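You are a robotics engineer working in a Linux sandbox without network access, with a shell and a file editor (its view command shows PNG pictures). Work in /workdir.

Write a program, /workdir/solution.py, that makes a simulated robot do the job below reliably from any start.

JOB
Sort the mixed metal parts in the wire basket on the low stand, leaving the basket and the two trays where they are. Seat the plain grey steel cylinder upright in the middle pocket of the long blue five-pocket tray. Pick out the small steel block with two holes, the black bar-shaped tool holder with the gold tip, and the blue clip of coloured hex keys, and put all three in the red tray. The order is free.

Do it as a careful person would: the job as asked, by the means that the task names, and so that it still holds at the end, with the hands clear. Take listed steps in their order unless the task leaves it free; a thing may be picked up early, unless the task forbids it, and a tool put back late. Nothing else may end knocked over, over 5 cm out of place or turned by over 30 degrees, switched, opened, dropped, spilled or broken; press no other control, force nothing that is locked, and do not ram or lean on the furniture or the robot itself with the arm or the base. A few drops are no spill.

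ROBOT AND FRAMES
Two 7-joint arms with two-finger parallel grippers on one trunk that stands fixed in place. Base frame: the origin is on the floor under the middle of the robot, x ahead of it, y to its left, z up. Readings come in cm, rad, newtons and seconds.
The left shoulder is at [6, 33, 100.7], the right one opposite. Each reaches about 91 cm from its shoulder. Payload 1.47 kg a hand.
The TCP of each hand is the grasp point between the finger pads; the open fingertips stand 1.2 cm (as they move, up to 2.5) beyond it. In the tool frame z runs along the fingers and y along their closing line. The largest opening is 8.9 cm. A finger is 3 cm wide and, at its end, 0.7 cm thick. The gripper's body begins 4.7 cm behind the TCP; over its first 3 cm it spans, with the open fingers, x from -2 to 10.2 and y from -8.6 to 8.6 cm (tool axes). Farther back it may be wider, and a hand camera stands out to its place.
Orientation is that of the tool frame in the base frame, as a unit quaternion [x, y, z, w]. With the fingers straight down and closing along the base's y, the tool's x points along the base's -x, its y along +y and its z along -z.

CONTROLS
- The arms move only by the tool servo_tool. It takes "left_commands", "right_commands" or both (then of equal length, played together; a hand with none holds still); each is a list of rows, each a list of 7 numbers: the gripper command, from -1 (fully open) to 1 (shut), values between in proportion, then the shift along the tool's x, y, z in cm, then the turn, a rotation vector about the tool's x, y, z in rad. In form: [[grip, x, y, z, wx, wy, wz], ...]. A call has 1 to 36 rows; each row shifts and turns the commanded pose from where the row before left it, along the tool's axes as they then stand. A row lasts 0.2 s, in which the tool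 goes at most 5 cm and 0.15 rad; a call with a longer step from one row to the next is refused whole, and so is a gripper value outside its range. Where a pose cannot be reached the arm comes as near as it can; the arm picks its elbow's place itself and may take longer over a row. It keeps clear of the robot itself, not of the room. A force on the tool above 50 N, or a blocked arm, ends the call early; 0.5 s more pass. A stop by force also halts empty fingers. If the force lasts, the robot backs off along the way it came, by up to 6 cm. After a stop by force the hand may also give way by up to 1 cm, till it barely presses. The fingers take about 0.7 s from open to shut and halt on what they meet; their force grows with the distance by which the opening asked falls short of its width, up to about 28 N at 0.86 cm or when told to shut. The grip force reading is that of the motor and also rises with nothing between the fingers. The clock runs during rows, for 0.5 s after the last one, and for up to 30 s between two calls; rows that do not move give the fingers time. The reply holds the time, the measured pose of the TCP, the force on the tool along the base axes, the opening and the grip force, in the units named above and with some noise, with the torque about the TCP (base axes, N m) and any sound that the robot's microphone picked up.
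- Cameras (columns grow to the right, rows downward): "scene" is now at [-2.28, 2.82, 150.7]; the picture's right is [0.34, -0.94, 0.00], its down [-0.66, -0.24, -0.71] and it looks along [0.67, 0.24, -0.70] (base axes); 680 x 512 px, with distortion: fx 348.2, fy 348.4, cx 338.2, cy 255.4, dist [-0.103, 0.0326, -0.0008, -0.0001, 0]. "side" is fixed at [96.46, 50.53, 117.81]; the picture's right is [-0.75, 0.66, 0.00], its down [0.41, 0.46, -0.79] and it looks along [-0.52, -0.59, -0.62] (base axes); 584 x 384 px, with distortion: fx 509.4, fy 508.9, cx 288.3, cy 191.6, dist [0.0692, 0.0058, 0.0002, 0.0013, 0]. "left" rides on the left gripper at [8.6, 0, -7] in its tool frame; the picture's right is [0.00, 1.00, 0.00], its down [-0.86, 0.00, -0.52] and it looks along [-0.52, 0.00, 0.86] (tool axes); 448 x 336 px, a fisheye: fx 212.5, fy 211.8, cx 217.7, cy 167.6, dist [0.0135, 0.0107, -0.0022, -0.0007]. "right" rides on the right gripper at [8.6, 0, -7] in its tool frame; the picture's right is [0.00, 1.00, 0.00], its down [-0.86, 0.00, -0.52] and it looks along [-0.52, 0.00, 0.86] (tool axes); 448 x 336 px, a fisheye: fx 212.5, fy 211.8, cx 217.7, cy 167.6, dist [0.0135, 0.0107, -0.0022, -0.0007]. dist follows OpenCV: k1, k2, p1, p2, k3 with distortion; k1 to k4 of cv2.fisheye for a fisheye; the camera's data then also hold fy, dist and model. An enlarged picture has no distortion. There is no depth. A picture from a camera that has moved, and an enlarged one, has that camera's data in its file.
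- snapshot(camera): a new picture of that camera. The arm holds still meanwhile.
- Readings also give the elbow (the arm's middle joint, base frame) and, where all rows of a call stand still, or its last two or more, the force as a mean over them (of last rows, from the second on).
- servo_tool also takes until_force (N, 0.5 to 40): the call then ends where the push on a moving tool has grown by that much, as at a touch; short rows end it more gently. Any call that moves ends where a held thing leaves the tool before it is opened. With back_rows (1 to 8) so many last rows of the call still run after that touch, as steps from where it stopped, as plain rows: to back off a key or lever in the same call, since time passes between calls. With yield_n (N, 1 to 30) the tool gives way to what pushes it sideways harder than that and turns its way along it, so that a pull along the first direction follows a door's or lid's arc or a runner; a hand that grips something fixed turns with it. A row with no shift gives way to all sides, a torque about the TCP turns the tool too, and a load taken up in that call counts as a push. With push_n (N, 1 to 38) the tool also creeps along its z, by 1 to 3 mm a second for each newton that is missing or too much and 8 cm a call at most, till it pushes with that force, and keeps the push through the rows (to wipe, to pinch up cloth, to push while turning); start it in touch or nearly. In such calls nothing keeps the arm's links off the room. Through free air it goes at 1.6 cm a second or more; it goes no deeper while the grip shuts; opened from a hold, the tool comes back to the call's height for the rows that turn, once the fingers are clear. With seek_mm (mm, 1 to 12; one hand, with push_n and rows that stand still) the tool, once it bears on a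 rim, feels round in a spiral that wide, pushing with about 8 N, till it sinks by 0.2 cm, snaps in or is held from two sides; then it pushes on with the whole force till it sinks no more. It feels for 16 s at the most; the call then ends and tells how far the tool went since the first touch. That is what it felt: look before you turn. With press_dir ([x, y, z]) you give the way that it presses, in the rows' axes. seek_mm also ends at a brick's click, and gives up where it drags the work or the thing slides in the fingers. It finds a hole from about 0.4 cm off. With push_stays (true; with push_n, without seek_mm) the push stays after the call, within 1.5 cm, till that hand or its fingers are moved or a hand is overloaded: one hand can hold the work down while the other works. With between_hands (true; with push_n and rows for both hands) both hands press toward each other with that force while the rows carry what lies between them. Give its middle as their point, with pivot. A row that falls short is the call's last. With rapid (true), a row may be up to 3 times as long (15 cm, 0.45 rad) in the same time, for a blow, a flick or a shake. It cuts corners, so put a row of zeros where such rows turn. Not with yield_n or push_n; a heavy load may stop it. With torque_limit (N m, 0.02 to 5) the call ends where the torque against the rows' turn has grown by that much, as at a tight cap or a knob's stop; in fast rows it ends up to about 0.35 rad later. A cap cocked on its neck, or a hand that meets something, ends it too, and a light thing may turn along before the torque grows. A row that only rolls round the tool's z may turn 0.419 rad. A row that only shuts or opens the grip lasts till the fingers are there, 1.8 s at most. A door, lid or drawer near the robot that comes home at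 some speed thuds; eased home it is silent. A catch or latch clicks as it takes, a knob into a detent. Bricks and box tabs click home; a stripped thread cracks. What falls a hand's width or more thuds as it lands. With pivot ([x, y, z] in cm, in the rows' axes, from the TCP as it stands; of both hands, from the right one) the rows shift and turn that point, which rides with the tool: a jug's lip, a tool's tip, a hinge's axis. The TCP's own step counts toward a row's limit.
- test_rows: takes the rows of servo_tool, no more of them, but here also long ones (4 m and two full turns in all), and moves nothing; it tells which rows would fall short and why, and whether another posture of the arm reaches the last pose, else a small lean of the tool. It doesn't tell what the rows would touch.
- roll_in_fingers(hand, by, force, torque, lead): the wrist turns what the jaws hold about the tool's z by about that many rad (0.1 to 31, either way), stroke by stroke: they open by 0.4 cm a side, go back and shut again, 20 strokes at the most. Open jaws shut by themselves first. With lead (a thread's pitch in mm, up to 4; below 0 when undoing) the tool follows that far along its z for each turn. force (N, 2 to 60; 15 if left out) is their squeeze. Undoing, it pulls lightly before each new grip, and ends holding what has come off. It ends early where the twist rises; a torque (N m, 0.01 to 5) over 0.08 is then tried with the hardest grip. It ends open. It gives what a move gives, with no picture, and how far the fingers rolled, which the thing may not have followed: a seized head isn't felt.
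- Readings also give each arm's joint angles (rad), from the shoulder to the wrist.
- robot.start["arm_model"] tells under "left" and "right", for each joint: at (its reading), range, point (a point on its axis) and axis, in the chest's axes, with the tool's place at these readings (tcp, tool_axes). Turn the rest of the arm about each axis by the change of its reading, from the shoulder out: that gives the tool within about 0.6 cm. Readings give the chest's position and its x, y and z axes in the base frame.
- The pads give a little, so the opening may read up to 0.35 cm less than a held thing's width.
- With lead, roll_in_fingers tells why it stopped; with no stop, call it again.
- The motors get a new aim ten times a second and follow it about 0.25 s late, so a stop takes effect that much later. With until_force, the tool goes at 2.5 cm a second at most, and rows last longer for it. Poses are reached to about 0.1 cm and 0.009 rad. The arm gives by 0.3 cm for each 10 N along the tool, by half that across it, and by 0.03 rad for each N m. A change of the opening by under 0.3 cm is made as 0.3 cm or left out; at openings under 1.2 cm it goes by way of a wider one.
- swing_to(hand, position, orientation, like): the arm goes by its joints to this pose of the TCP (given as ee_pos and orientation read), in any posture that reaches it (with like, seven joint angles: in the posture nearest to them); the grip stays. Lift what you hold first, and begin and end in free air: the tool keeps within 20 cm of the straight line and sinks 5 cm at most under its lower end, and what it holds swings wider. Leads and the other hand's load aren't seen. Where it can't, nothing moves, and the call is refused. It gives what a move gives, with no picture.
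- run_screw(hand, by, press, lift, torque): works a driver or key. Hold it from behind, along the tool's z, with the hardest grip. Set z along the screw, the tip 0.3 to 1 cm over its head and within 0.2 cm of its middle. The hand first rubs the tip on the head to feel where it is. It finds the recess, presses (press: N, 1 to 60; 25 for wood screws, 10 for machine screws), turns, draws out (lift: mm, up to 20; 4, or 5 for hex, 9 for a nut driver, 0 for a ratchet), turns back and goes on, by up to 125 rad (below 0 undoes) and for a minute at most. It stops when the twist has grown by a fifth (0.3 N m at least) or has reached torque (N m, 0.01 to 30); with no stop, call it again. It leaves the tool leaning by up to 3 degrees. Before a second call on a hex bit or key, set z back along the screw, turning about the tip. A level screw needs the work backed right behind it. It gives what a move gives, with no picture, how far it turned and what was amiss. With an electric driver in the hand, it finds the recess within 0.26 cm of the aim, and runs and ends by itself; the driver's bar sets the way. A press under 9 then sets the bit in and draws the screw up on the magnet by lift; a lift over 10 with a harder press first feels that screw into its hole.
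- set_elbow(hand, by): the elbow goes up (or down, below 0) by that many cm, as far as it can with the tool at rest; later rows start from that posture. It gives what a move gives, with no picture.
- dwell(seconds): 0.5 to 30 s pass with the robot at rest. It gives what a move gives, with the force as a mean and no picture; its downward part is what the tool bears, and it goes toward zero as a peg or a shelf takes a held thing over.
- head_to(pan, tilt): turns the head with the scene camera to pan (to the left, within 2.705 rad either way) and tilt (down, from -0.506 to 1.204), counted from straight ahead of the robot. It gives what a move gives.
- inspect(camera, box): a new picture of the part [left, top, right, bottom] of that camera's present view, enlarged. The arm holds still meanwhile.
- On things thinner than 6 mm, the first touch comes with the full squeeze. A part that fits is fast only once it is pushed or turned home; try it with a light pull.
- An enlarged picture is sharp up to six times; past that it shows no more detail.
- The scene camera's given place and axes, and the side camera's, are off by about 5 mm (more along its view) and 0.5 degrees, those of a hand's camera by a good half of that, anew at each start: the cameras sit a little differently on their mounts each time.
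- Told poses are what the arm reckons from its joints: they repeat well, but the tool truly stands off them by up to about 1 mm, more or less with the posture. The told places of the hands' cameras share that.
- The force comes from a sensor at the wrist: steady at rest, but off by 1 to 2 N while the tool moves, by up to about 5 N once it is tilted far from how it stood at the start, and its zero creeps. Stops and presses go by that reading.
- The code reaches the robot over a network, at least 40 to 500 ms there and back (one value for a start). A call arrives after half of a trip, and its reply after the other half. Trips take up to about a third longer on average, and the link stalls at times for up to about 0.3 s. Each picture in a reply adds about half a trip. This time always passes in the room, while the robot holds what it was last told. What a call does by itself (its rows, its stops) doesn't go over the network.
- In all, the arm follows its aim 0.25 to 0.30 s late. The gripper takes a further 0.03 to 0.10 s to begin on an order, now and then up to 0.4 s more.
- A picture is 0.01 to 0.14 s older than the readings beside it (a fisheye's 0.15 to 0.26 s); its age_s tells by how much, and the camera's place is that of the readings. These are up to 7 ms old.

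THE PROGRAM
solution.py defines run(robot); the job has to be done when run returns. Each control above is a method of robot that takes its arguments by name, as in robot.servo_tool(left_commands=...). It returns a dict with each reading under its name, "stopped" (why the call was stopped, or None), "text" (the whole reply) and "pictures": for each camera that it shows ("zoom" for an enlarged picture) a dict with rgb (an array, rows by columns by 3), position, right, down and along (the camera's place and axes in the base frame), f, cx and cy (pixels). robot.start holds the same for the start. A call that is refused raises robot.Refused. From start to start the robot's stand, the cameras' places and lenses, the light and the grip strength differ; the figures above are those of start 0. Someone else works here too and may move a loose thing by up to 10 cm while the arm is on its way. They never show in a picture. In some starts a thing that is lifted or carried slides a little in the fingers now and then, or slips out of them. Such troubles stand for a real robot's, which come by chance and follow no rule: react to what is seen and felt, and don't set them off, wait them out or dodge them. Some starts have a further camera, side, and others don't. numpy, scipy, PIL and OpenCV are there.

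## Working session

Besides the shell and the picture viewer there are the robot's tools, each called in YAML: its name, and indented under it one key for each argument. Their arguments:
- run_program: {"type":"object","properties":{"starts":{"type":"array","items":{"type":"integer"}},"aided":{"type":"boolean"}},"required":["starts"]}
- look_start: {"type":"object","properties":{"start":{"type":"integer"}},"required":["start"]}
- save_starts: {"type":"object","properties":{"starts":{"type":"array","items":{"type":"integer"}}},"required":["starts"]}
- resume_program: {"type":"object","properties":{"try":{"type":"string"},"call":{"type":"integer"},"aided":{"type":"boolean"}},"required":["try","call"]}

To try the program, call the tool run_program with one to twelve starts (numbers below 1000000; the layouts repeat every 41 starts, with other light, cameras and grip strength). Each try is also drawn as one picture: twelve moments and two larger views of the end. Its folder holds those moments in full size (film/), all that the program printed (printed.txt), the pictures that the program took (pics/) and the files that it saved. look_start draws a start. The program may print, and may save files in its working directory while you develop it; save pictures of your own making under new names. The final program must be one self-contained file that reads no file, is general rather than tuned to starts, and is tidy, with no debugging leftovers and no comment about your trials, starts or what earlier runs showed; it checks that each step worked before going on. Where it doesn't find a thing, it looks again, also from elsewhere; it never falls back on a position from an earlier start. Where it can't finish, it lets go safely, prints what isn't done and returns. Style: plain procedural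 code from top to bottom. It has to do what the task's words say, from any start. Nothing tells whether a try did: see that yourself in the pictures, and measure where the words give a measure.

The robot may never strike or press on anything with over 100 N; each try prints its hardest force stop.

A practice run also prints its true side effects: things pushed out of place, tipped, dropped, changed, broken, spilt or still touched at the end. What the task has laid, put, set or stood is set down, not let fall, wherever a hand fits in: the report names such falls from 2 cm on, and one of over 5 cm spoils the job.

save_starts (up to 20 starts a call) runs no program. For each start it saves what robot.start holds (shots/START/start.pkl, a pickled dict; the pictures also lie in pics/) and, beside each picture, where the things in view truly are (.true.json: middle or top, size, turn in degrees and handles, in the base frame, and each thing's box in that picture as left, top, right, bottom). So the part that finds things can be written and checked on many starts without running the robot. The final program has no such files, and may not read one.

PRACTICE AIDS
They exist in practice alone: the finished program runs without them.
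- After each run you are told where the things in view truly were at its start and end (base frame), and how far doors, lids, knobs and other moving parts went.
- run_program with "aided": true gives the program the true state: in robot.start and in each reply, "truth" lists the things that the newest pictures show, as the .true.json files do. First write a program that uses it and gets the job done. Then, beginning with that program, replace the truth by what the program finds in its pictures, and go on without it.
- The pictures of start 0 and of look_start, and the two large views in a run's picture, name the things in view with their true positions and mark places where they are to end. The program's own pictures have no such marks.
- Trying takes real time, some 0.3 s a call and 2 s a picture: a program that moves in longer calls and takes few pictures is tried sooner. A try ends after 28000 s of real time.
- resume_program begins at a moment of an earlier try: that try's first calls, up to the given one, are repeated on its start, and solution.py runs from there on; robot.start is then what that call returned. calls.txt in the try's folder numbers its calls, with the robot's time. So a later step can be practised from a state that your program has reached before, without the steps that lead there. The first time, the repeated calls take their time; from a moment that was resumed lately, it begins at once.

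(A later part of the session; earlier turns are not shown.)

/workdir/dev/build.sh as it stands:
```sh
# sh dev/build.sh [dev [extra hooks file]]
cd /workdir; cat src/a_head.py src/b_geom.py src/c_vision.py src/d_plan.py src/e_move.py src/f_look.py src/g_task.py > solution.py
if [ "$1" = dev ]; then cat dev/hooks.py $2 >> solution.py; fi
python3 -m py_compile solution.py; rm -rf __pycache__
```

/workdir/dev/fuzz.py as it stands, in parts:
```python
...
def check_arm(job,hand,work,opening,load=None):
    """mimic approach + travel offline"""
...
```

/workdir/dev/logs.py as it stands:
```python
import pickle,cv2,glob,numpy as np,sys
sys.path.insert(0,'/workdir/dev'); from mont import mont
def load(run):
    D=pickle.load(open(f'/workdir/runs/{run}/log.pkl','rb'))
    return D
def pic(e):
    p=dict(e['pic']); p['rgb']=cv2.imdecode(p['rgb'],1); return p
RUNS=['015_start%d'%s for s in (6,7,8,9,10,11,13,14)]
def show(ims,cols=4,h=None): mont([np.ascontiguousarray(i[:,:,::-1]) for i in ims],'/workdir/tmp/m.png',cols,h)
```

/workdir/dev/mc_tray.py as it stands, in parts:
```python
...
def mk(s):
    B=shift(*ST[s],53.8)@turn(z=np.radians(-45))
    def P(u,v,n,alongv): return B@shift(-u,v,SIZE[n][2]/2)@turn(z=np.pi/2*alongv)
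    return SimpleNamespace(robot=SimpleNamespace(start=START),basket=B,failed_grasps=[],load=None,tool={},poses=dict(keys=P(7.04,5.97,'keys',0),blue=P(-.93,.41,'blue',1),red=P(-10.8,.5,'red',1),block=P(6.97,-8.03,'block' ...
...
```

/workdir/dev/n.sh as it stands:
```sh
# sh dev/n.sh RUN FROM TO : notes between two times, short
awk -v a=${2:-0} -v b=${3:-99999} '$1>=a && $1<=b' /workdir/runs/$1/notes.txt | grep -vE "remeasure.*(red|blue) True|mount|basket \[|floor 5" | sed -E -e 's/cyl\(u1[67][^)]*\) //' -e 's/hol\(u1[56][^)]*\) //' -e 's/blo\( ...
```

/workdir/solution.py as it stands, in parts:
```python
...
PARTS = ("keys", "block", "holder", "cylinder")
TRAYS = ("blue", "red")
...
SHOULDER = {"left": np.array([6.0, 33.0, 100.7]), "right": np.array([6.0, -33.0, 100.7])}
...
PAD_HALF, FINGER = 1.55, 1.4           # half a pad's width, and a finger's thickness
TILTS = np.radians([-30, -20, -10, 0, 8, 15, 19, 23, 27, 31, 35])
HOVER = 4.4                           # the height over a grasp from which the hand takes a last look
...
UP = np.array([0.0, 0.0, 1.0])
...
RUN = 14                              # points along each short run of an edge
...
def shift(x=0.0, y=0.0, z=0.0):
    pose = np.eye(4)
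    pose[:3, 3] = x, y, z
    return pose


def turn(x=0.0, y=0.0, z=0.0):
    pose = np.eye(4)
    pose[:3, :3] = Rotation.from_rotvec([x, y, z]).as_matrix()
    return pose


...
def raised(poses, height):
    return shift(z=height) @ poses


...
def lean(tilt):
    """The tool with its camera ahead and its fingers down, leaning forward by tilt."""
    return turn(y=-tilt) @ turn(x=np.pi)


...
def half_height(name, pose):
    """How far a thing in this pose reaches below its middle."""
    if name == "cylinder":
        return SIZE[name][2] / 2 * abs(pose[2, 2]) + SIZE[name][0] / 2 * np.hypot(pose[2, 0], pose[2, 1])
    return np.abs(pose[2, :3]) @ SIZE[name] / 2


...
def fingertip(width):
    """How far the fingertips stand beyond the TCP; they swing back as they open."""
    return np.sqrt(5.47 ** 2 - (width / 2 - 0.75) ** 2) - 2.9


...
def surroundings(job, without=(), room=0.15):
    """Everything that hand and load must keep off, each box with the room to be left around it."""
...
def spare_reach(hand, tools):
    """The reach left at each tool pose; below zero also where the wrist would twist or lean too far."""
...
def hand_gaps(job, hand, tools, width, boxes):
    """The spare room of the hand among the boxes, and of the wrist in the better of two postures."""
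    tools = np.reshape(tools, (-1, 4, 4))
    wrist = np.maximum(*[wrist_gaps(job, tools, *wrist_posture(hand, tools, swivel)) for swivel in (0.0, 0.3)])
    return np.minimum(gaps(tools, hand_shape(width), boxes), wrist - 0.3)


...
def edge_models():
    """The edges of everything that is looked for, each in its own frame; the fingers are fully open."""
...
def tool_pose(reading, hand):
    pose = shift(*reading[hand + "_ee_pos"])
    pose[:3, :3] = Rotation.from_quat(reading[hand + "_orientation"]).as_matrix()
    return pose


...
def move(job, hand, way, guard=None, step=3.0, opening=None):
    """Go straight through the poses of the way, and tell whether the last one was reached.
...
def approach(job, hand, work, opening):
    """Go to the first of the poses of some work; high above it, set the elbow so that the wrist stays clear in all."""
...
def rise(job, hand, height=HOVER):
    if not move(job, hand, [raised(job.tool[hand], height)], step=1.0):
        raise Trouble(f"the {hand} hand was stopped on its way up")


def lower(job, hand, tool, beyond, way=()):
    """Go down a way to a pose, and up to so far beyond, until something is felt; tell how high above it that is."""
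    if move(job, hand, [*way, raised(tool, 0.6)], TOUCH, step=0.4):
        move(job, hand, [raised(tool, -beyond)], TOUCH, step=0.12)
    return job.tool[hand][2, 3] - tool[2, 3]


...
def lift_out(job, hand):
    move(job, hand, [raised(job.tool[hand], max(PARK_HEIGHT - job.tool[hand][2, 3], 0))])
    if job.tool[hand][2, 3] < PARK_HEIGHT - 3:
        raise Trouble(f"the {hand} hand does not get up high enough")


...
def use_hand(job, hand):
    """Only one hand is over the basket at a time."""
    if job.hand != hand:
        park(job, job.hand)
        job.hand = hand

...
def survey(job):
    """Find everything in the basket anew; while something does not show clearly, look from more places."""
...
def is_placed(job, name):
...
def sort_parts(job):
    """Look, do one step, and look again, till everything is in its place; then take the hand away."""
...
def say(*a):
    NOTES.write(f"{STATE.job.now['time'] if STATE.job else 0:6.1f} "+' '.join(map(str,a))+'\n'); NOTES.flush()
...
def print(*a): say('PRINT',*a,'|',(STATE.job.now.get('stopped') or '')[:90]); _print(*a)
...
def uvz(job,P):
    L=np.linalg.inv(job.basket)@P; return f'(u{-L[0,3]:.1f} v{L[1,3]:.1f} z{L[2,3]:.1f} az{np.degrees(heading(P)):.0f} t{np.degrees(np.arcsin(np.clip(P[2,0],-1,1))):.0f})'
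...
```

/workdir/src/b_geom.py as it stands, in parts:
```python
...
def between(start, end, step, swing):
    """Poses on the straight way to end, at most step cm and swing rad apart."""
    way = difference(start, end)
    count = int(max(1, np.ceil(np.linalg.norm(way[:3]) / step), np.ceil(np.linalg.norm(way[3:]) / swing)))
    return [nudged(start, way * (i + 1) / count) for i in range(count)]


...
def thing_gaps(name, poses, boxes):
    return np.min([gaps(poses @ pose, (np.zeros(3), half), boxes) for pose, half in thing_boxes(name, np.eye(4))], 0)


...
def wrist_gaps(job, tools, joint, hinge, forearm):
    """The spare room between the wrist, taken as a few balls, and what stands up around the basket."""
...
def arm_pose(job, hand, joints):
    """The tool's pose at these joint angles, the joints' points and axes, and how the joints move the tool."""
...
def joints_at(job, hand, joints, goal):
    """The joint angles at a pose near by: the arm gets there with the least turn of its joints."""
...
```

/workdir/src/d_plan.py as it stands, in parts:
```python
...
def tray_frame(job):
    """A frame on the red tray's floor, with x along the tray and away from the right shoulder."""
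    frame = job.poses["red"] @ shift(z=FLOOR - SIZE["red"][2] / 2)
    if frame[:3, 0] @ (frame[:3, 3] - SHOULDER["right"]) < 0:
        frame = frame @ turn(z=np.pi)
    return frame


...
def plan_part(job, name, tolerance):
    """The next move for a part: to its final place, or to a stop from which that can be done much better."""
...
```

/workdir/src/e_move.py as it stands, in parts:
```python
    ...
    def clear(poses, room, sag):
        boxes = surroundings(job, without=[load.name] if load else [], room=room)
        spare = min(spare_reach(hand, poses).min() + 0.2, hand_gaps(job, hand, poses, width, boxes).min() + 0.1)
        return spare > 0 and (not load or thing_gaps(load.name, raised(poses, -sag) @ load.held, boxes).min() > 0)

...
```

```bash
cd /workdir && for d in runs/019_* runs/022_*; do [ -f $d/notes.txt ] || continue; n=$(grep -c "Trouble" $d/notes.txt); [ $n -gt 0 ] && { echo "== $d"; grep -A2 "PRINT Trouble" $d/notes.txt | grep -vE "survey #|^--" | sed -E -e 's/blu\([^)]*\) red\([^)]*\)//' -e 's/ +/ /g' | cut -c1-140; }; done | head -50; sed -n 30,60p dev/fuzz.py; cat tmp/top.py; grep -n " 707\.\| 70[0-9]\.[0-9] s\| 69[0-9]\.[0-9] s" runs/023_start47/calls.txt
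```

```text
== runs/019_start19
 200.2 PRINT Trouble: the hex key clip has slipped from the fingers | stopped in row 3 (right hand): the held thing left the tool; the comma
 215.8 cyl(u17.0 v8.0 z3.0 az-53 t-0) key(u7.1 v6.4 z1.4 az45 t0) hol(u16.0 v-1.0 z1.0 az45 t0) blo(u7.0 v-7.9 z0.9 az45 t0)
 251.8 PRINT Trouble: the hex key clip has slipped from the fingers | stopped in row 3 (right hand): the held thing left the tool; the comma
 267.5 cyl(u17.0 v8.0 z3.0 az-54 t-0) key(u7.1 v6.4 z1.4 az45 t0) hol(u16.0 v-0.9 z1.0 az45 t0) blo(u7.0 v-7.9 z0.9 az45 t-0)
 416.9 PRINT Trouble: the steel block has slipped from the fingers | stopped in row 3 (right hand): the held thing left the tool; the comman
 432.1 cyl(u17.0 v8.0 z3.0 az-54 t0) key[2.8 2.4 1.4]0 hol(u16.1 v-1.0 z1.0 az45 t0) blo(u7.0 v-7.9 z0.9 az46 t0)
== runs/019_start21
 438.3 PRINT Trouble: the tool holder has slipped from the fingers | stopped in row 4 (right hand): the held thing left the tool; the comman
 452.4 cyl(u17.0 v8.0 z3.0 az-54 t-0) key[2.7 2.4 1.4]0 hol(u16.0 v-1.2 z1.0 az46 t-0) blo[-4.1 -2.7 0.9]-0
 551.0 PRINT Trouble: the steel cylinder has slipped from the fingers | stopped in row 2 (right hand): the held thing left the tool; the com
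 566.5 cyl(u17.1 v7.6 z3.0 az-55 t0) key[2.7 2.4 1.4]-0 hol[-1.6 -0.7 2.5]-0 blo[-4. -2.9 0.9]-0
 602.3 PRINT Trouble: the right hand was stopped on its way | stopped in row 6 (right hand): the force on the tool changed by as much as was
 617.2 cyl(u5.0 v3.0 z3.0 az-51 t0) key[2.7 2.4 1.4]-0 hol[-1.5 -0.4 2.5]1 blo[-4. -2.9 0.9]0
== runs/019_start22
 168.2 PRINT Trouble: the hand met something on its way down to the hex key clip | 
 180.9 cyl(u17.1 v7.6 z3.0 az-44 t-0) key(u7.2 v4.4 z1.4 az-135 t0) hol(u16.1 v-1.3 z1.0 az45 t0) blo(u7.0 v-8.2 z0.9 az44 t0)
== runs/019_start24
 267.9 PRINT Trouble: the red tray is not where it was | 
 270.2 aim cost 0.53 of inf (u5.5 v-5.4 z3.0 az45 t8) drop 0.0
 280.5 load #39 block shift 0.09 swing 0 e0.04
 381.3 PRINT Trouble: the right wrist would come too near the basket | 
 392.6 cyl(u17.3 v7.9 z3.0 az-50 t-0) key[2.8 2.4 1.4]0 hol(u16.2 v-1.0 z1.0 az45 t0) blo(u6.8 v-4.4 z0.9 az46 t0)
 407.3 PRINT Trouble: the right wrist would come too near the basket | 
 418.5 cyl(u17.3 v7.9 z3.0 az-49 t-0) key[2.8 2.4 1.4]0 hol(u16.3 v-1.0 z1.0 az45 t0) blo(u6.8 v-4.4 z0.9 az46 t0)
 432.8 PRINT Trouble: the right wrist would come too near the basket | 
 444.1 cyl(u17.2 v7.9 z3.0 az-50 t0) key[2.8 2.4 1.4]-0 hol(u16.2 v-1.0 z1.0 az45 t0) blo(u6.8 v-4.4 z0.9 az46 t-0)
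 463.9 PRINT Trouble: the right wrist would come too near the basket | 
 475.9 cyl(u17.3 v7.9 z3.0 az-50 t-0) key[2.8 2.4 1.4]0 hol(u16.3 v-1.0 z1.0 az45 t0) blo(u6.8 v-4.4 z0.9 az44 t0)
 494.8 PRINT Trouble: the right wrist would come too near the basket | 
 506.7 cyl(u17.3 v7.9 z3.0 az-49 t-0) key[2.8 2.4 1.4]0 hol(u16.3 v-1.0 z1.0 az45 t-0) blo(u6.8 v-4.4 z0.9 az45 t0)
 597.0 PRINT Trouble: the right wrist would come too near the basket | 
 608.7 cyl(u17.2 v7.9 z3.0 az-51 t-0) key[2.8 2.4 1.4]0 hol(u15.7 v-2.8 z1.0 az46 t0) blo(u6.9 v-4.5 z1.3 az45 t-2)
 627.5 PRINT Trouble: the right wrist would come too near the basket | 
 639.1 cyl(u17.2 v7.9 z3.0 az-51 t0) key[2.8 2.4 1.4]0 hol(u15.7 v-2.8 z1.0 az45 t0) blo(u6.7 v-4.4 z0.9 az-135 t0)
 720.3 PRINT Trouble: the right wrist would come too near the basket | 
 731.5 cyl(u-0.6 v0.4 z3.4 az-48 t0) key[2.9 2.4 1.4]0 hol(u15.7 v-2.9 z1.0 az45 t0) blo(u6.8 v-4.4 z0.9 az45 t-0)
 747.2 PRINT Trouble: the right wrist would come too near the basket | 
 758.5 cyl(u-0.6 v0.4 z3.4 az-37 t0) key[2.9 2.4 1.4]-0 hol(u15.7 v-2.8 z1.0 az45 t0) blo(u6.7 v-4.4 z0.9 az-135 t-0)
 773.7 PRINT Trouble: the right wrist would come too near the basket | 
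 785.0 cyl(u-0.6 v0.4 z3.4 az-48 t0) key[2.9 2.4 1.4]-0 hol(u15.7 v-2.8 z1.0 az45 t0) blo(u6.7 v-4.4 z0.9 az44 t0)
 800.2 PRINT Trouble: the right wrist would come too near the basket | 
 811.6 cyl(u-0.6 v0.4 z3.4 az-47 t0) key[2.8 2.4 1.4]-0 hol(u15.7 v-2.9 z1.0 az45 t0) blo(u6.8 v-4.4 z0.9 az46 t0)
 827.3 PRINT Trouble: the right wrist would come too near the basket | 
 838.6 cyl(u-0.6 v0.4 z3.4 az-47 t0) key[2.8 2.4 1.4]-0 hol(u15.7 v-2.9 z1.0 az45 t0) blo(u6.7 v-4.4 z0.9 az45 t-0)
 857.8 PRINT Trouble: the right wrist would come too near the basket | 
 869.5 cyl(u-0.6 v0.4 z3.4 az-48 t0) key[2.8 2.4 1.4]0 hol(u15.7 v-2.8 z1.0 az45 t0) blo(u6.7 v-4.4 z0.9 az44 t0)
 889.1 PRINT Trouble: the right wrist would come too near the basket | 
 900.9 cyl(u-0.6 v0.4 z3.4 az-37 t0) key[2.9 2.4 1.4]0 hol(u15.7 v-2.8 z1.0 az45 t0) blo(u6.7 v-4.4 z0.9 az45 t0)
 920.8 PRINT Trouble: the right wrist would come too near the basket | 
        g=pair.grasp
        try: check_arm(job,pair.hand,[raised(g.tool,HOVER),g.tool,raised(g.tool,HOVER),raised(pair.tool,HOVER),pair.tool],g.opening+g.play,SimpleNamespace(name=name,hand=pair.hand,held=g.held,width=g.width))
        except Trouble as e: line+=f' [{e}]'; job.failed_grasps.append(g.tool); continue
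        job.poses[name]=jit(raised(pair.pose,-pair.drop),.1,.5)
        if stops is None: return line+f' {pair.hand[0]}final '+where(job,pair),True
        job.stops[name]+=1; line+=f' {pair.hand[0]}relay{g.cost:.1f}'
    return line+' GAVEUP',False
for seed in range(seed0,seed0+count):
    rng=np.random.default_rng(seed); s='ABCD'[seed%4]; name=PARTS[(seed//4)%4]; job=mk(s)
    for n in PARTS[:PARTS.index(name)]:
        if rng.random()<.5 and n!='holder' or name=='holder' and n!='holder': job.poses[n]=tray_frame(job)@{'keys':shift(2.6,2.4,1.4),'block':shift(-4.85,-2.9,.9)}[n]
    while True:
        a,r=rng.uniform(0,2*np.pi),rng.uniform(3,10); P=nudged(job.poses[name],np.r_[r*np.cos(a),r*np.sin(a),0,0,0,rng.choice([0,rng.uniform(-.6,.6)])])
        if thing_gaps(name,P[None],surroundings(job,without=[name],room=.3)[1:]).min()>0 and np.all(np.abs((np.linalg.inv(job.basket)@P)[:2,3])<RIM[:2]): break
    job.poses[name]=P; t0=time.time(); head=f'{seed} {s} {name} '+uvz(job,P)
    line,ok=do_part(job,name)
    print('ok ' if ok else 'BAD',head,line,'%.0fs'%(time.time()-t0),flush=True)
exec(open('/workdir/dev/fuzz.py').read().split("for seed in range")[0])
for seed in range(seed0,seed0+count):
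    rng=np.random.default_rng(seed); s='ABCD'[seed%4]; name='cylinder'; job=mk(s)
    F=tray_frame(job); job.poses['keys']=F@shift(2.6,2.4,1.4); job.poses['block']=F@shift(-4.85,-2.9,.9); job.poses['holder']=F@shift(-2,-.5,1)
    while True:
        P=job.basket@shift(-rng.uniform(4,22),rng.uniform(-12,12),2.25)@turn(z=rng.uniform(0,7))@turn(y=np.pi/2)
        if thing_gaps(name,P[None],surroundings(job,without=[name],room=.0)[1:]).min()>0: break
    job.poses[name]=P; t0=time.time(); head=f'{seed} {s} '+uvz(job,P@turn(y=-np.pi/2))
    try:
        pair,stops=plan_part(job,name,.7); g=pair.grasp
        line=f'{pair.hand} {pair.cost:.1f} pick '+uvz(job,g.tool)+' place '+uvz(job,pair.tool)
        check_arm(job,pair.hand,[raised(g.tool,HOVER),g.tool,raised(g.tool,HOVER),raised(pair.tool,HOVER),pair.tool],g.opening+g.play,SimpleNamespace(name=name,hand=pair.hand,held=g.held,width=g.width))
    except Trouble as e: line=str(e)
    print(head,line,'%.0fs'%(time.time()-t0),flush=True)
320:320 690.0 s dwell
321:321 691.8 s servo_tool
322:322 694.2 s servo_tool
323:323 696.3 s swing_to
324:324 701.1 s servo_tool
325:325 703.0 s servo_tool
326:326 703.0 s inspect
327:327 703.2 s inspect
328:328 705.8 s servo_tool
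329:329 707.0 s servo_tool
330:330 707.1 s inspect
331:331 707.3 s inspect
```

```bash
cd /workdir; ls dev; cat dev/vis.py | head -30; sed -n 1,25p dev/mc_tray.py
```

```text
beside.py
build.sh
build_aided.sh
common.py
e1.py
e2.py
e3.py
e4.py
e5.py
e6.py
e7.py
e8.py
ends.py
exp.py
fk.py
fuzz.py
grid.py
hooks.py
logs.py
mc_tray.py
mont.py
n.sh
offline.py
sab.py
sab2.py
see.py
stub.py
summ.py
t_confirm.py
t_load.py
t_loc.py
t_survey.py
tri.py
truemount.py
vis.py
"""offline harness"""
import sys,time; sys.path.insert(0,'/workdir/dev')
from logs import *
for f in ('a_head','b_geom','c_vision','d_plan','e_move','f_look','g_task'): exec(compile(open(f'/workdir/src/{f}.py').read(),f'/workdir/src/{f}.py','exec'))
np.set_printoptions(precision=2,suppress=True,linewidth=200)
TRUE={"hex key set":("keys",0),"spare chuck jaw":("block",-90),"turning tool holder":("holder",-90),"steel blank":("cylinder",0),"reject tray":("red",0),"pocket tray":("blue",0)}
def truth(e):
    out={}; tilt={}
    T=e['truth'] or []; T=T['things'] if isinstance(T,dict) else T
    for t in T:
        if t['name'] in TRUE:
            n,a=TRUE[t['name']]; P=shift(*t['centre'])@turn(z=np.radians(t['yaw']+a))
            if n=='holder': P=P@shift(-.1,0,-.15)
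            out[n]=P; tilt[n]=t['tilt']
    return out,tilt
EDGES=edge_models()
STANDS=((66.96,3.07),(74.03,-4.0),(74.03,3.07),(70.495,-0.465))
def true_basket(D):
    e=[e for e in D['log'] if e['tag']=='survey'][0]; k=truth(e)[0]['blue'][:2,3]
    c=min(STANDS,key=lambda c:np.hypot(*(k-c))); return shift(*c,53.8)@turn(z=-np.pi/4)
def new_job(D):
    return SimpleNamespace(edges=EDGES,poses={},mounts={},tool={},now=None,basket=true_basket(D),load=None)
def job_at(D,i):
    e=D['log'][i]; st=dict(D['start'],pictures=D['lens'])
    return SimpleNamespace(edges=EDGES,poses=dict(e['poses']),mounts=e['mounts'],tool=e['aim'],now=e['now'],basket=e['basket'],load=e['load'] and SimpleNamespace(**e['load']),
        robot=SimpleNamespace(start=st),failed_grasps=[],tries=Counter(),stops=Counter(),slides=Counter())
def view(job,e):
    job.now=e['now']; job.tool=e.get('aim') or {h:tool_pose(e['now'],h) for h in SHOULDER}
    p=pic(e); return view_of(job,e['hand'],p,p['position'][2]-53.8 if e['hand']!='scene' else 115)
def uvz(job,P):
exec(open('/workdir/dev/vis.py').read())
ST={'A':(66.96,3.07),'B':(74.03,-4.0),'C':(74.03,3.07),'D':(70.495,-.465)}
START=pickle.load(open('/workdir/shots/2/start.pkl','rb'))
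def mk(s):
    B=shift(*ST[s],53.8)@turn(z=np.radians(-45))
    def P(u,v,n,alongv): return B@shift(-u,v,SIZE[n][2]/2)@turn(z=np.pi/2*alongv)
    return SimpleNamespace(robot=SimpleNamespace(start=START),basket=B,failed_grasps=[],load=None,tool={},poses=dict(keys=P(7.04,5.97,'keys',0),blue=P(-.93,.41,'blue',1),red=P(-10.8,.5,'red',1),block=P(6.97,-8.03,'block',1),cylinder=P(16.97,8,'cylinder',0),holder=P(15.98,-1.0,'holder',1)))
rng=np.random.default_rng(1)
def jit(P,s,a): return nudged(P,np.r_[rng.normal(0,s,2),0,0,0,rng.normal(0,np.radians(a))])
def where(job,pair):
    L=np.linalg.inv(tray_frame(job))@pair.pose; return f'{pair.cost:5.2f} {L[:3,3]} yaw{(np.degrees(heading(L))+90)%180-90:.0f} t{np.degrees(np.arcsin(pair.tool[2,0])):.0f} d{pair.drop}'
if __name__=='__main__':
 for s in sys.argv[1]:
  for name in sys.argv[2].split(','):
   for k in range(int(sys.argv[3])):
    job=mk(s); job.basket=jit(job.basket,.2,.3); job.poses['red']=jit(job.poses['red'],.2,.7); F=tray_frame(job)
    if name!='keys': job.poses['keys']=jit(F@shift(rng.uniform(2.3,2.6) if s in'BC' else 2.8,2.35,1.4),.07,.7)
    if name=='holder': job.poses['block']=jit(F@shift(-4.85,-2.85,.9),.07,.7)
    t0=time.time(); line=f'{s} {name} '
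    for r in range(3):
        pair,stops=plan_part(job,name,.7*(r+1)**2)
        if stops is None: break
        job.poses[name]=jit(pair.pose,.2,1); line+='relay '
    line+=where(job,pair); g=pair.grasp; tool=pair.tool; job.tool[pair.hand]=tool
    held=shift(*(tool[:3,:3].T@(unit(tool[:3,0]*[1,1,0])*rng.normal(0,.15))))@g.held
```

```bash
cd /workdir && cat dev/logs.py && cat > dev/resume.py <<'EOF'
"""python3 dev/resume.py RUN LOGIDX [codefile]: solution.py that goes on from a logged moment (code defines go(job); default sort_parts)"""
import sys,os,pickle,base64,zlib,numpy as np
D=pickle.load(open(f'/workdir/runs/{sys.argv[1]}/log.pkl','rb')); e=D['log'][int(sys.argv[2])]
lens={k:dict(v,rgb=np.zeros((512,680,3) if k=='scene' else (336,448,3),np.uint8)) for k,v in D['lens'].items()}
st=dict(start=dict(D['start'],pictures=lens),poses=e['poses'],basket=e['basket'],mounts=e['mounts']); st['start'].pop('truth',None)
os.system('sh /workdir/dev/build.sh dev')
code=open(sys.argv[3]).read() if len(sys.argv)>3 else ''
open('/workdir/solution.py','a').write(f'''
import zlib,base64
SAVED=pickle.loads(zlib.decompress(base64.b64decode({base64.b64encode(zlib.compress(pickle.dumps(st)))!r})))
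def go(job):
    sort_parts(job); print('missing',[n for n in PARTS if not is_placed(job,n)])
{code}
class Old:
    def __init__(s,r): s.r=r; s.start=SAVED['start']
    def __getattr__(s,k): return getattr(s.r,k)
def _run(robot):
    robot=Old(robot); now=robot.dwell(seconds=.5)
    job=SimpleNamespace(robot=robot,now=now,hand='right',load=None,basket=SAVED['basket'],poses=SAVED['poses'],mounts=SAVED['mounts'],tool={{h:tool_pose(now,h) for h in SHOULDER}},
        opening={{h:now[h+'_width'] for h in SHOULDER}},edges=edge_models(),tries=Counter(),stops=Counter(),slides=Counter(),failed_grasps=[],shunned=[],homes={{t:SAVED['poses'][t] for t in TRAYS}})
    STATE.job=job; go(job)
''')
EOF
cat > tmp/x_drag.py <<'EOF'
def go(job):
    survey(job)
    name='holder'
    for force,back in ((4,0.4),(8,0.4)):
        pose=job.poses[name]; way=-job.basket[:3,0]
        spot=pose[:3,3]+UP*half_height(name,pose)-way*back
        best=None
        for hand,yaw,tilt in product(SHOULDER,np.radians(range(0,360,15)),TILTS):
            T=shift(*spot)@turn(z=yaw)@lean(tilt)@shift(np.sign(tilt)*PAD_HALF,0,-fingertip(0)); E=shift(*(3*way))@T
            if spare_reach(hand,[T,E]).min()>1 and hand_gaps(job,hand,[T,E,raised(T,HOVER)],0,surroundings(job,without=[name])).min()>0:
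                c=abs(tilt-.14)
                if not best or c<best[0]: best=c,hand,T,E
        _,hand,T,E=best; say('drag',hand,uvz(job,T))
        use_hand(job,hand); approach(job,hand,[raised(T,HOVER),T,E],0.0)
        h=lower(job,hand,T,0.6); say('force',job.now[hand+'_force'])
        T=raised(job.tool[hand],-0.03*force)
        move(job,hand,[T]); say('force',job.now[hand+'_force'])
        for k in range(3):
            T=shift(*way)@T; move(job,hand,[T],step=.3); say('force',job.now[hand+'_force'],uvz(job,job.tool[hand]))
        rise(job,hand); lift_out(job,hand)
        survey(job)
EOF
python3 dev/resume.py 023_start47 95 tmp/x_drag.py && python3 -m py_compile solution.py
```

```text
import pickle,cv2,glob,numpy as np,sys
sys.path.insert(0,'/workdir/dev'); from mont import mont
def load(run):
    D=pickle.load(open(f'/workdir/runs/{run}/log.pkl','rb'))
    return D
def pic(e):
    p=dict(e['pic']); p['rgb']=cv2.imdecode(p['rgb'],1); return p
RUNS=['015_start%d'%s for s in (6,7,8,9,10,11,13,14)]
def show(ims,cols=4,h=None): mont([np.ascontiguousarray(i[:,:,::-1]) for i in ims],'/workdir/tmp/m.png',cols,h)
```

resume_program:
  try: "023_start47"
  call: 331
  aided: true

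```text
start 47: the program crashed; ended at 806 s after 46 calls; force stops 0; side effects: none; picture: runs/024_start47/film.png
truly, at the start (base frame, cm): steel blank middle [67.7, 20.7, 56.8], turned 135.0 degrees; blue tray third pocket top [75.0, 2.7, 54.2], turned -135.0 degrees; spare chuck jaw middle [63.4, 2.3, 54.7], turned 135.0 degrees; reject tray middle [82.0, -4.2, 55.8], turned -135.0 degrees; turning tool holder middle [62.1, 13.7, 55.0], turned 135.0 degrees; hex key set middle [73.3, 12.3, 55.2], turned 135.0 degrees; bright parts basket middle [74.0, 3.1, 64.1], turned 135.0 degrees; pocket tray middle [75.0, 2.7, 54.6], turned -135.0 degrees
truly, at the end (base frame, cm): steel blank middle [67.3, 21.2, 56.8], turned 135.0 degrees; blue tray third pocket top [75.3, 2.3, 54.2], turned -134.0 degrees; spare chuck jaw middle [80.5, -9.0, 55.1], turned 138.0 degrees; reject tray middle [81.6, -4.0, 55.8], turned -135.0 degrees; turning tool holder middle [68.8, 8.8, 55.0], turned 145.0 degrees; hex key set middle [81.8, -0.4, 55.6], turned -135.0 degrees; bright parts basket middle [73.7, 3.6, 64.1], turned 135.0 degrees; stand mat middle [71.8, 9.9, 52.8], its own corners [[109.8, 5.3, 53.1], [69.6, 44.7, 48.4], [36.8, 11.5, 47.6], [76.1, -27.8, 53.1]], 96% lying open; pocket tray middle [75.3, 2.3, 54.6], turned -134.0 degrees
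Traceback (most recent call last):
  File "solution.py", line 1504, in run
    try: _run(Watch(robot))
         ~~~~^^^^^^^^^^^^^^
  File "solution.py", line 1542, in _run
    STATE.job=job; go(job)
                   ~~^^^^^
  File "solution.py", line 1532, in go
    rise(job,hand); lift_out(job,hand)
    ~~~~^^^^^^^^^^
  File "solution.py", line 1038, in rise
    raise Trouble(f"the {hand} hand was stopped on its way up")
<run_path>.Trouble: the left hand was stopped on its way up
```

```bash
cd /workdir && sh dev/n.sh 024_start47
```

```text
 716.3 survey #3 views 4 | key 0.46 **[ 0.18 -0.01 0. ] a-0 t0/180 
 716.3 blu(u-1.9 v0.2 az46) red(u-10.8 v0.3 az45) key[2.6 2.4 1.4]0 hol(u2.9 v0.1 z1.0 az46 t0) blo[-4.3 -2.8 0.9]0
 716.3 drag left (u1.9 v0.7 z4.8 az0 t15)
 743.8 lower -0.11
 743.8 force [-0.5, -0.6, 0.3]
 744.9 force [-0.6, -0.2, 1.8]
 746.5 force [1.1, -1.9, 2.9] (u2.8 v0.7 z4.7 az-0 t15)
 748.1 force [1.0, -2.8, 4.7] (u3.8 v0.8 z4.7 az-0 t15)
 749.7 force [1.9, -2.1, 5.9] (u4.8 v0.9 z4.7 az0 t16)
 768.3 survey #7 views 4 | key 0.47 **[ 0.17 -0.03 0. ] a-0 t0/180 
 768.3 blu(u-1.6 v0.2 az46) red(u-10.6 v0.3 az45) key[2.7 2.4 1.4]0 hol(u5.0 v0.3 z1.0 az50 t0) blo[-4.3 -2.8 0.9]-0
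 768.3 drag left (u3.4 v0.6 z4.7 az-30 t8)
 798.4 lower -0.09
 798.4 force [-0.2, -0.2, 0.2]
 799.4 force [-1.5, 0.3, 2.7]
 801.0 force [1.3, -2.7, 4.7] (u4.1 v0.6 z4.6 az-30 t8)
 802.8 force [1.8, -2.5, 6.6] (u5.3 v0.6 z4.6 az-30 t8)
 804.5 force [2.2, -3.2, 9.2] (u6.2 v0.6 z4.6 az-30 t8)
 806.3 Traceback (most recent call last):
```

```bash
cd /workdir && export OMP_NUM_THREADS=1 && (timeout 500 python3 tmp/top.py 0 20 > tmp/a.txt & timeout 500 python3 tmp/top.py 20 20 > tmp/b.txt; wait); cat tmp/a.txt tmp/b.txt | sed -E 's/ z[0-9.]+//g'
```

```text
0 A (u15.5 v-5.5 az-29 t0) left 0.9 pick (u14.7 v-5.3 az-29 t-30) place (u16.0 v-4.9 az-135 t44) 2s
1 B (u13.2 v10.8 az13 t0) right 4.5 pick (u13.8 v9.3 az6 t30) place (u12.3 v6.3 az-105 t-43) 2s
2 C (u8.7 v-4.8 az-78 t0) right 0.9 pick (u8.4 v-5.1 az-78 t-30) place (u7.6 v-4.9 az-15 t44) 2s
3 D (u5.5 v-6.3 az-84 t0) wrist -0.33 2s
4 A (u21.0 v0.3 az-13 t0) wrist -0.47 2s
5 B (u18.5 v7.4 az162 t0) there is no way to move the steel cylinder 2s
6 C (u13.7 v-3.8 az103 t0) right 1.0 pick (u13.0 v-4.2 az-77 t-30) place (u13.6 v-1.0 az15 t44) 2s
7 D (u15.3 v9.5 az-94 t0) left 1.0 pick (u15.0 v9.2 az86 t31) place (u14.5 v8.3 az-135 t-43) 2s
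8 A (u9.9 v11.7 az83 t0) left 0.9 pick (u9.4 v11.1 az-97 t-30) place (u10.6 v9.5 az15 t44) 2s
9 B (u19.7 v-5.1 az-163 t0) left 1.0 pick (u19.3 v-4.4 az17 t-30) place (u16.0 v0.4 az45 t44) 2s
10 C (u21.2 v-7.0 az-73 t0) left 1.6 pick (u21.6 v-6.8 az-73 t-30) place (u16.0 v-6.1 az-135 t44) 2s
11 D (u6.3 v-0.0 az-164 t0) left 0.8 pick (u6.5 v-0.4 az16 t31) place (u7.4 v0.6 az75 t-43) 2s
12 A (u8.5 v10.7 az31 t0) left 0.9 pick (u8.7 v9.9 az31 t31) place (u7.9 v9.5 az-105 t-43) 2s
13 B (u19.6 v8.5 az-80 t0) there is no way to move the steel cylinder 2s
14 C (u19.0 v-3.3 az-123 t0) wrist -0.39 2s
15 D (u16.5 v7.6 az93 t0) left 1.0 pick (u16.2 v7.3 az93 t31) place (u14.5 v6.8 az-135 t-43) 2s
16 A (u14.2 v-1.7 az-7 t0) left 0.8 pick (u13.6 v-1.2 az-7 t-30) place (u13.6 v-1.0 az15 t44) 2s
17 B (u19.2 v-8.1 az179 t0) left 1.4 pick (u19.2 v-8.1 az-1 t-30) place (u16.0 v-7.7 az-135 t44) 2s
18 C (u11.2 v5.2 az68 t0) wrist -0.06 2s
19 D (u11.6 v10.2 az65 t0) left 1.0 pick (u11.4 v9.8 az65 t31) place (u11.5 v9.8 az-135 t-43) 3s
20 A (u9.0 v-0.9 az4 t0) wrist -0.78 2s
21 B (u18.1 v2.5 az-120 t0) left 0.8 pick (u17.9 v1.8 az60 t35) place (u19.0 v0.6 az45 t-39) 2s
22 C (u10.6 v-7.2 az-9 t0) there is no way to move the steel cylinder 2s
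23 D (u16.5 v3.4 az7 t0) there is no way to move the steel cylinder 2s
24 A (u9.9 v-2.3 az-174 t0) left 0.8 pick (u10.2 v-2.6 az6 t31) place (u10.0 v-2.3 az45 t-43) 2s
25 B (u6.9 v-12.0 az42 t0) there is no way to move the steel cylinder 1s
26 C (u12.8 v-6.4 az-18 t0) right 1.1 pick (u12.8 v-6.4 az162 t-30) place (u13.8 v-3.4 az105 t44) 2s
27 D (u16.6 v-4.5 az4 t0) left 0.9 pick (u16.0 v-3.9 az4 t-30) place (u16.0 v0.4 az45 t44) 2s
28 A (u19.3 v9.2 az-98 t0) left 1.0 pick (u19.1 v8.9 az82 t31) place (u18.4 v8.6 az-75 t-43) 2s
29 B (u8.8 v-8.9 az-37 t0) there is no way to move the steel cylinder 2s
30 C (u8.2 v-1.7 az-8 t0) wrist -0.62 2s
31 D (u20.3 v-10.4 az-135 t0) left 3.1 pick (u19.9 v-10.0 az51 t-29) place (u19.7 v-9.0 az-165 t44) 3s
32 A (u6.9 v1.7 az106 t0) left 0.8 pick (u7.6 v2.1 az-74 t31) place (u6.4 v0.5 az-105 t-43) 2s
33 B (u12.0 v1.6 az-41 t0) wrist -2.13 2s
34 C (u15.7 v-0.4 az-89 t0) wrist -0.79 2s
35 D (u10.1 v-1.0 az-30 t0) right 0.8 pick (u10.9 v-1.2 az150 t-30) place (u9.0 v-2.1 az105 t44) 2s
36 A (u7.3 v-2.4 az-47 t0) right 0.8 pick (u8.1 v-2.4 az133 t-30) place (u6.0 v-3.6 az105 t44) 2s
37 B (u16.7 v3.9 az-17 t0) there is no way to move the steel cylinder 2s
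38 C (u12.7 v-6.0 az-116 t0) wrist -0.10 2s
39 D (u13.0 v0.9 az9 t0) right 0.9 pick (u13.5 v0.3 az9 t31) place (u12.0 v0.9 az-75 t-43) 2s
```

```bash
cd /workdir && export OMP_NUM_THREADS=1 && cat > tmp/top2.py <<'EOF'
exec(open('/workdir/dev/fuzz.py').read().split("for seed in range")[0])
_ar=arm_room
def prof(job,hand,joints,way):
    out=[]
    for before, after in zip(way, way[1:]):
        st=[]
        for pose in between(before, after, 2.0, 0.1):
            joints = joints_at(job, hand, joints, pose)
            _, points, axes, _ = arm_pose(job, hand, joints)
            st.append((pose, points[5], axes[5], -axes[4]))
        g=wrist_gaps(job, *map(np.array, zip(*st))); out.append('%.1f/%.1f J3 %.1f'%(g.min(),g[-1],joints[2]))
    return out
CALLS=[]
def arm_room(job,hand,j,way):
    r=_ar(job,hand,j,way)
    if len(way)==6: CALLS.append((r,j,way))
    return r
for seed in (3,4,14,18,20,30,33,34,38):
    CALLS.clear()
    rng=np.random.default_rng(seed); s='ABCD'[seed%4]; name='cylinder'; job=mk(s)
    F=tray_frame(job); job.poses['keys']=F@shift(2.6,2.4,1.4); job.poses['block']=F@shift(-4.85,-2.9,.9); job.poses['holder']=F@shift(-2,-.5,1)
    while True:
        P=job.basket@shift(-rng.uniform(4,22),rng.uniform(-12,12),2.25)@turn(z=rng.uniform(0,7))@turn(y=np.pi/2)
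        if thing_gaps(name,P[None],surroundings(job,without=[name],room=.0)[1:]).min()>0: break
    job.poses[name]=P
    pair,stops=plan_part(job,name,.7); g=pair.grasp
    print(seed,s,f'{pair.hand} {pair.cost:.1f} pick '+uvz(job,g.tool)+' place '+uvz(job,pair.tool))
    try: check_arm(job,pair.hand,[raised(g.tool,HOVER),g.tool,raised(g.tool,HOVER),raised(pair.tool,HOVER),pair.tool],g.opening+g.play)
    except Trouble as e: pass
    r,j,way=max(CALLS,key=lambda c:c[0]); print('   ',prof(job,pair.hand,j,way))
EOF
python3 tmp/top2.py 0 0
```

```text
3 D left 1.0 pick (u6.2 v-5.8 z3.6 az-84 t31) place (u7.0 v-1.1 z4.6 az-135 t-43)
    ['2.0/2.0 J3 0.6', '-0.1/-0.1 J3 0.6', '0.3/2.0 J3 0.6', '2.7/2.7 J3 -0.1', '-0.3/-0.3 J3 -0.1']
4 A left 0.9 pick (u20.3 v0.7 z3.6 az-13 t-30) place (u19.0 v0.4 z4.6 az45 t44)
    ['10.1/10.1 J3 0.7', '7.4/7.4 J3 0.6', '8.2/10.1 J3 0.7', '0.8/0.8 J3 0.1', '-0.5/-0.5 J3 0.1']
14 C left 0.7 pick (u18.8 v-4.1 z3.6 az57 t31) place (u19.0 v-1.9 z4.6 az45 t-43)
    ['3.0/3.0 J3 -0.5', '0.2/0.2 J3 -0.5', '1.6/3.0 J3 -0.5', '2.5/3.7 J3 0.4', '-0.4/-0.4 J3 0.4']
18 C left 0.9 pick (u10.9 v4.5 z3.1 az68 t35) place (u10.3 v2.0 z4.5 az75 t-39)
    ['6.2/6.2 J3 -0.5', '3.4/3.4 J3 -0.5', '4.2/6.2 J3 -0.5', '3.6/3.6 J3 0.3', '-0.1/-0.1 J3 0.3']
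20 A left 0.8 pick (u9.3 v-1.2 z3.1 az4 t31) place (u10.0 v-0.8 z4.1 az45 t-43)
    ['2.7/2.7 J3 0.5', '-0.1/-0.1 J3 0.5', '0.9/2.7 J3 0.5', '3.2/4.0 J3 1.0', '-0.3/-0.3 J3 1.0']
30 C left 0.9 pick (u8.6 v-1.9 z3.1 az-8 t31) place (u8.9 v-0.9 z4.1 az75 t-43)
    ['2.6/2.6 J3 -0.7', '0.3/0.3 J3 -0.6', '1.6/2.6 J3 -0.7', '3.6/3.6 J3 -0.6', '-0.6/-0.6 J3 -0.5']
33 B left 0.9 pick (u12.4 v1.6 z3.1 az-41 t31) place (u11.5 v0.8 z4.1 az-135 t-43)
    ['1.7/1.7 J3 0.2', '-2.0/-2.0 J3 0.3', '-0.8/1.7 J3 0.2', '1.6/1.6 J3 -0.8', '-2.1/-2.1 J3 -0.8']
34 C left 0.9 pick (u15.4 v-0.7 z3.1 az91 t31) place (u17.5 v-2.3 z4.1 az45 t-43)
    ['7.1/7.1 J3 -0.3', '3.3/3.3 J3 -0.3', '4.5/7.1 J3 -0.3', '3.4/3.4 J3 0.5', '-0.4/-0.4 J3 0.4']
38 C left 0.9 pick (u12.9 v-5.6 z3.1 az-116 t35) place (u12.6 v-2.1 z4.1 az-105 t-39)
    ['3.9/3.9 J3 0.3', '0.3/0.3 J3 0.3', '1.4/3.9 J3 0.3', '4.4/4.4 J3 -0.5', '0.2/0.2 J3 -0.5']
```

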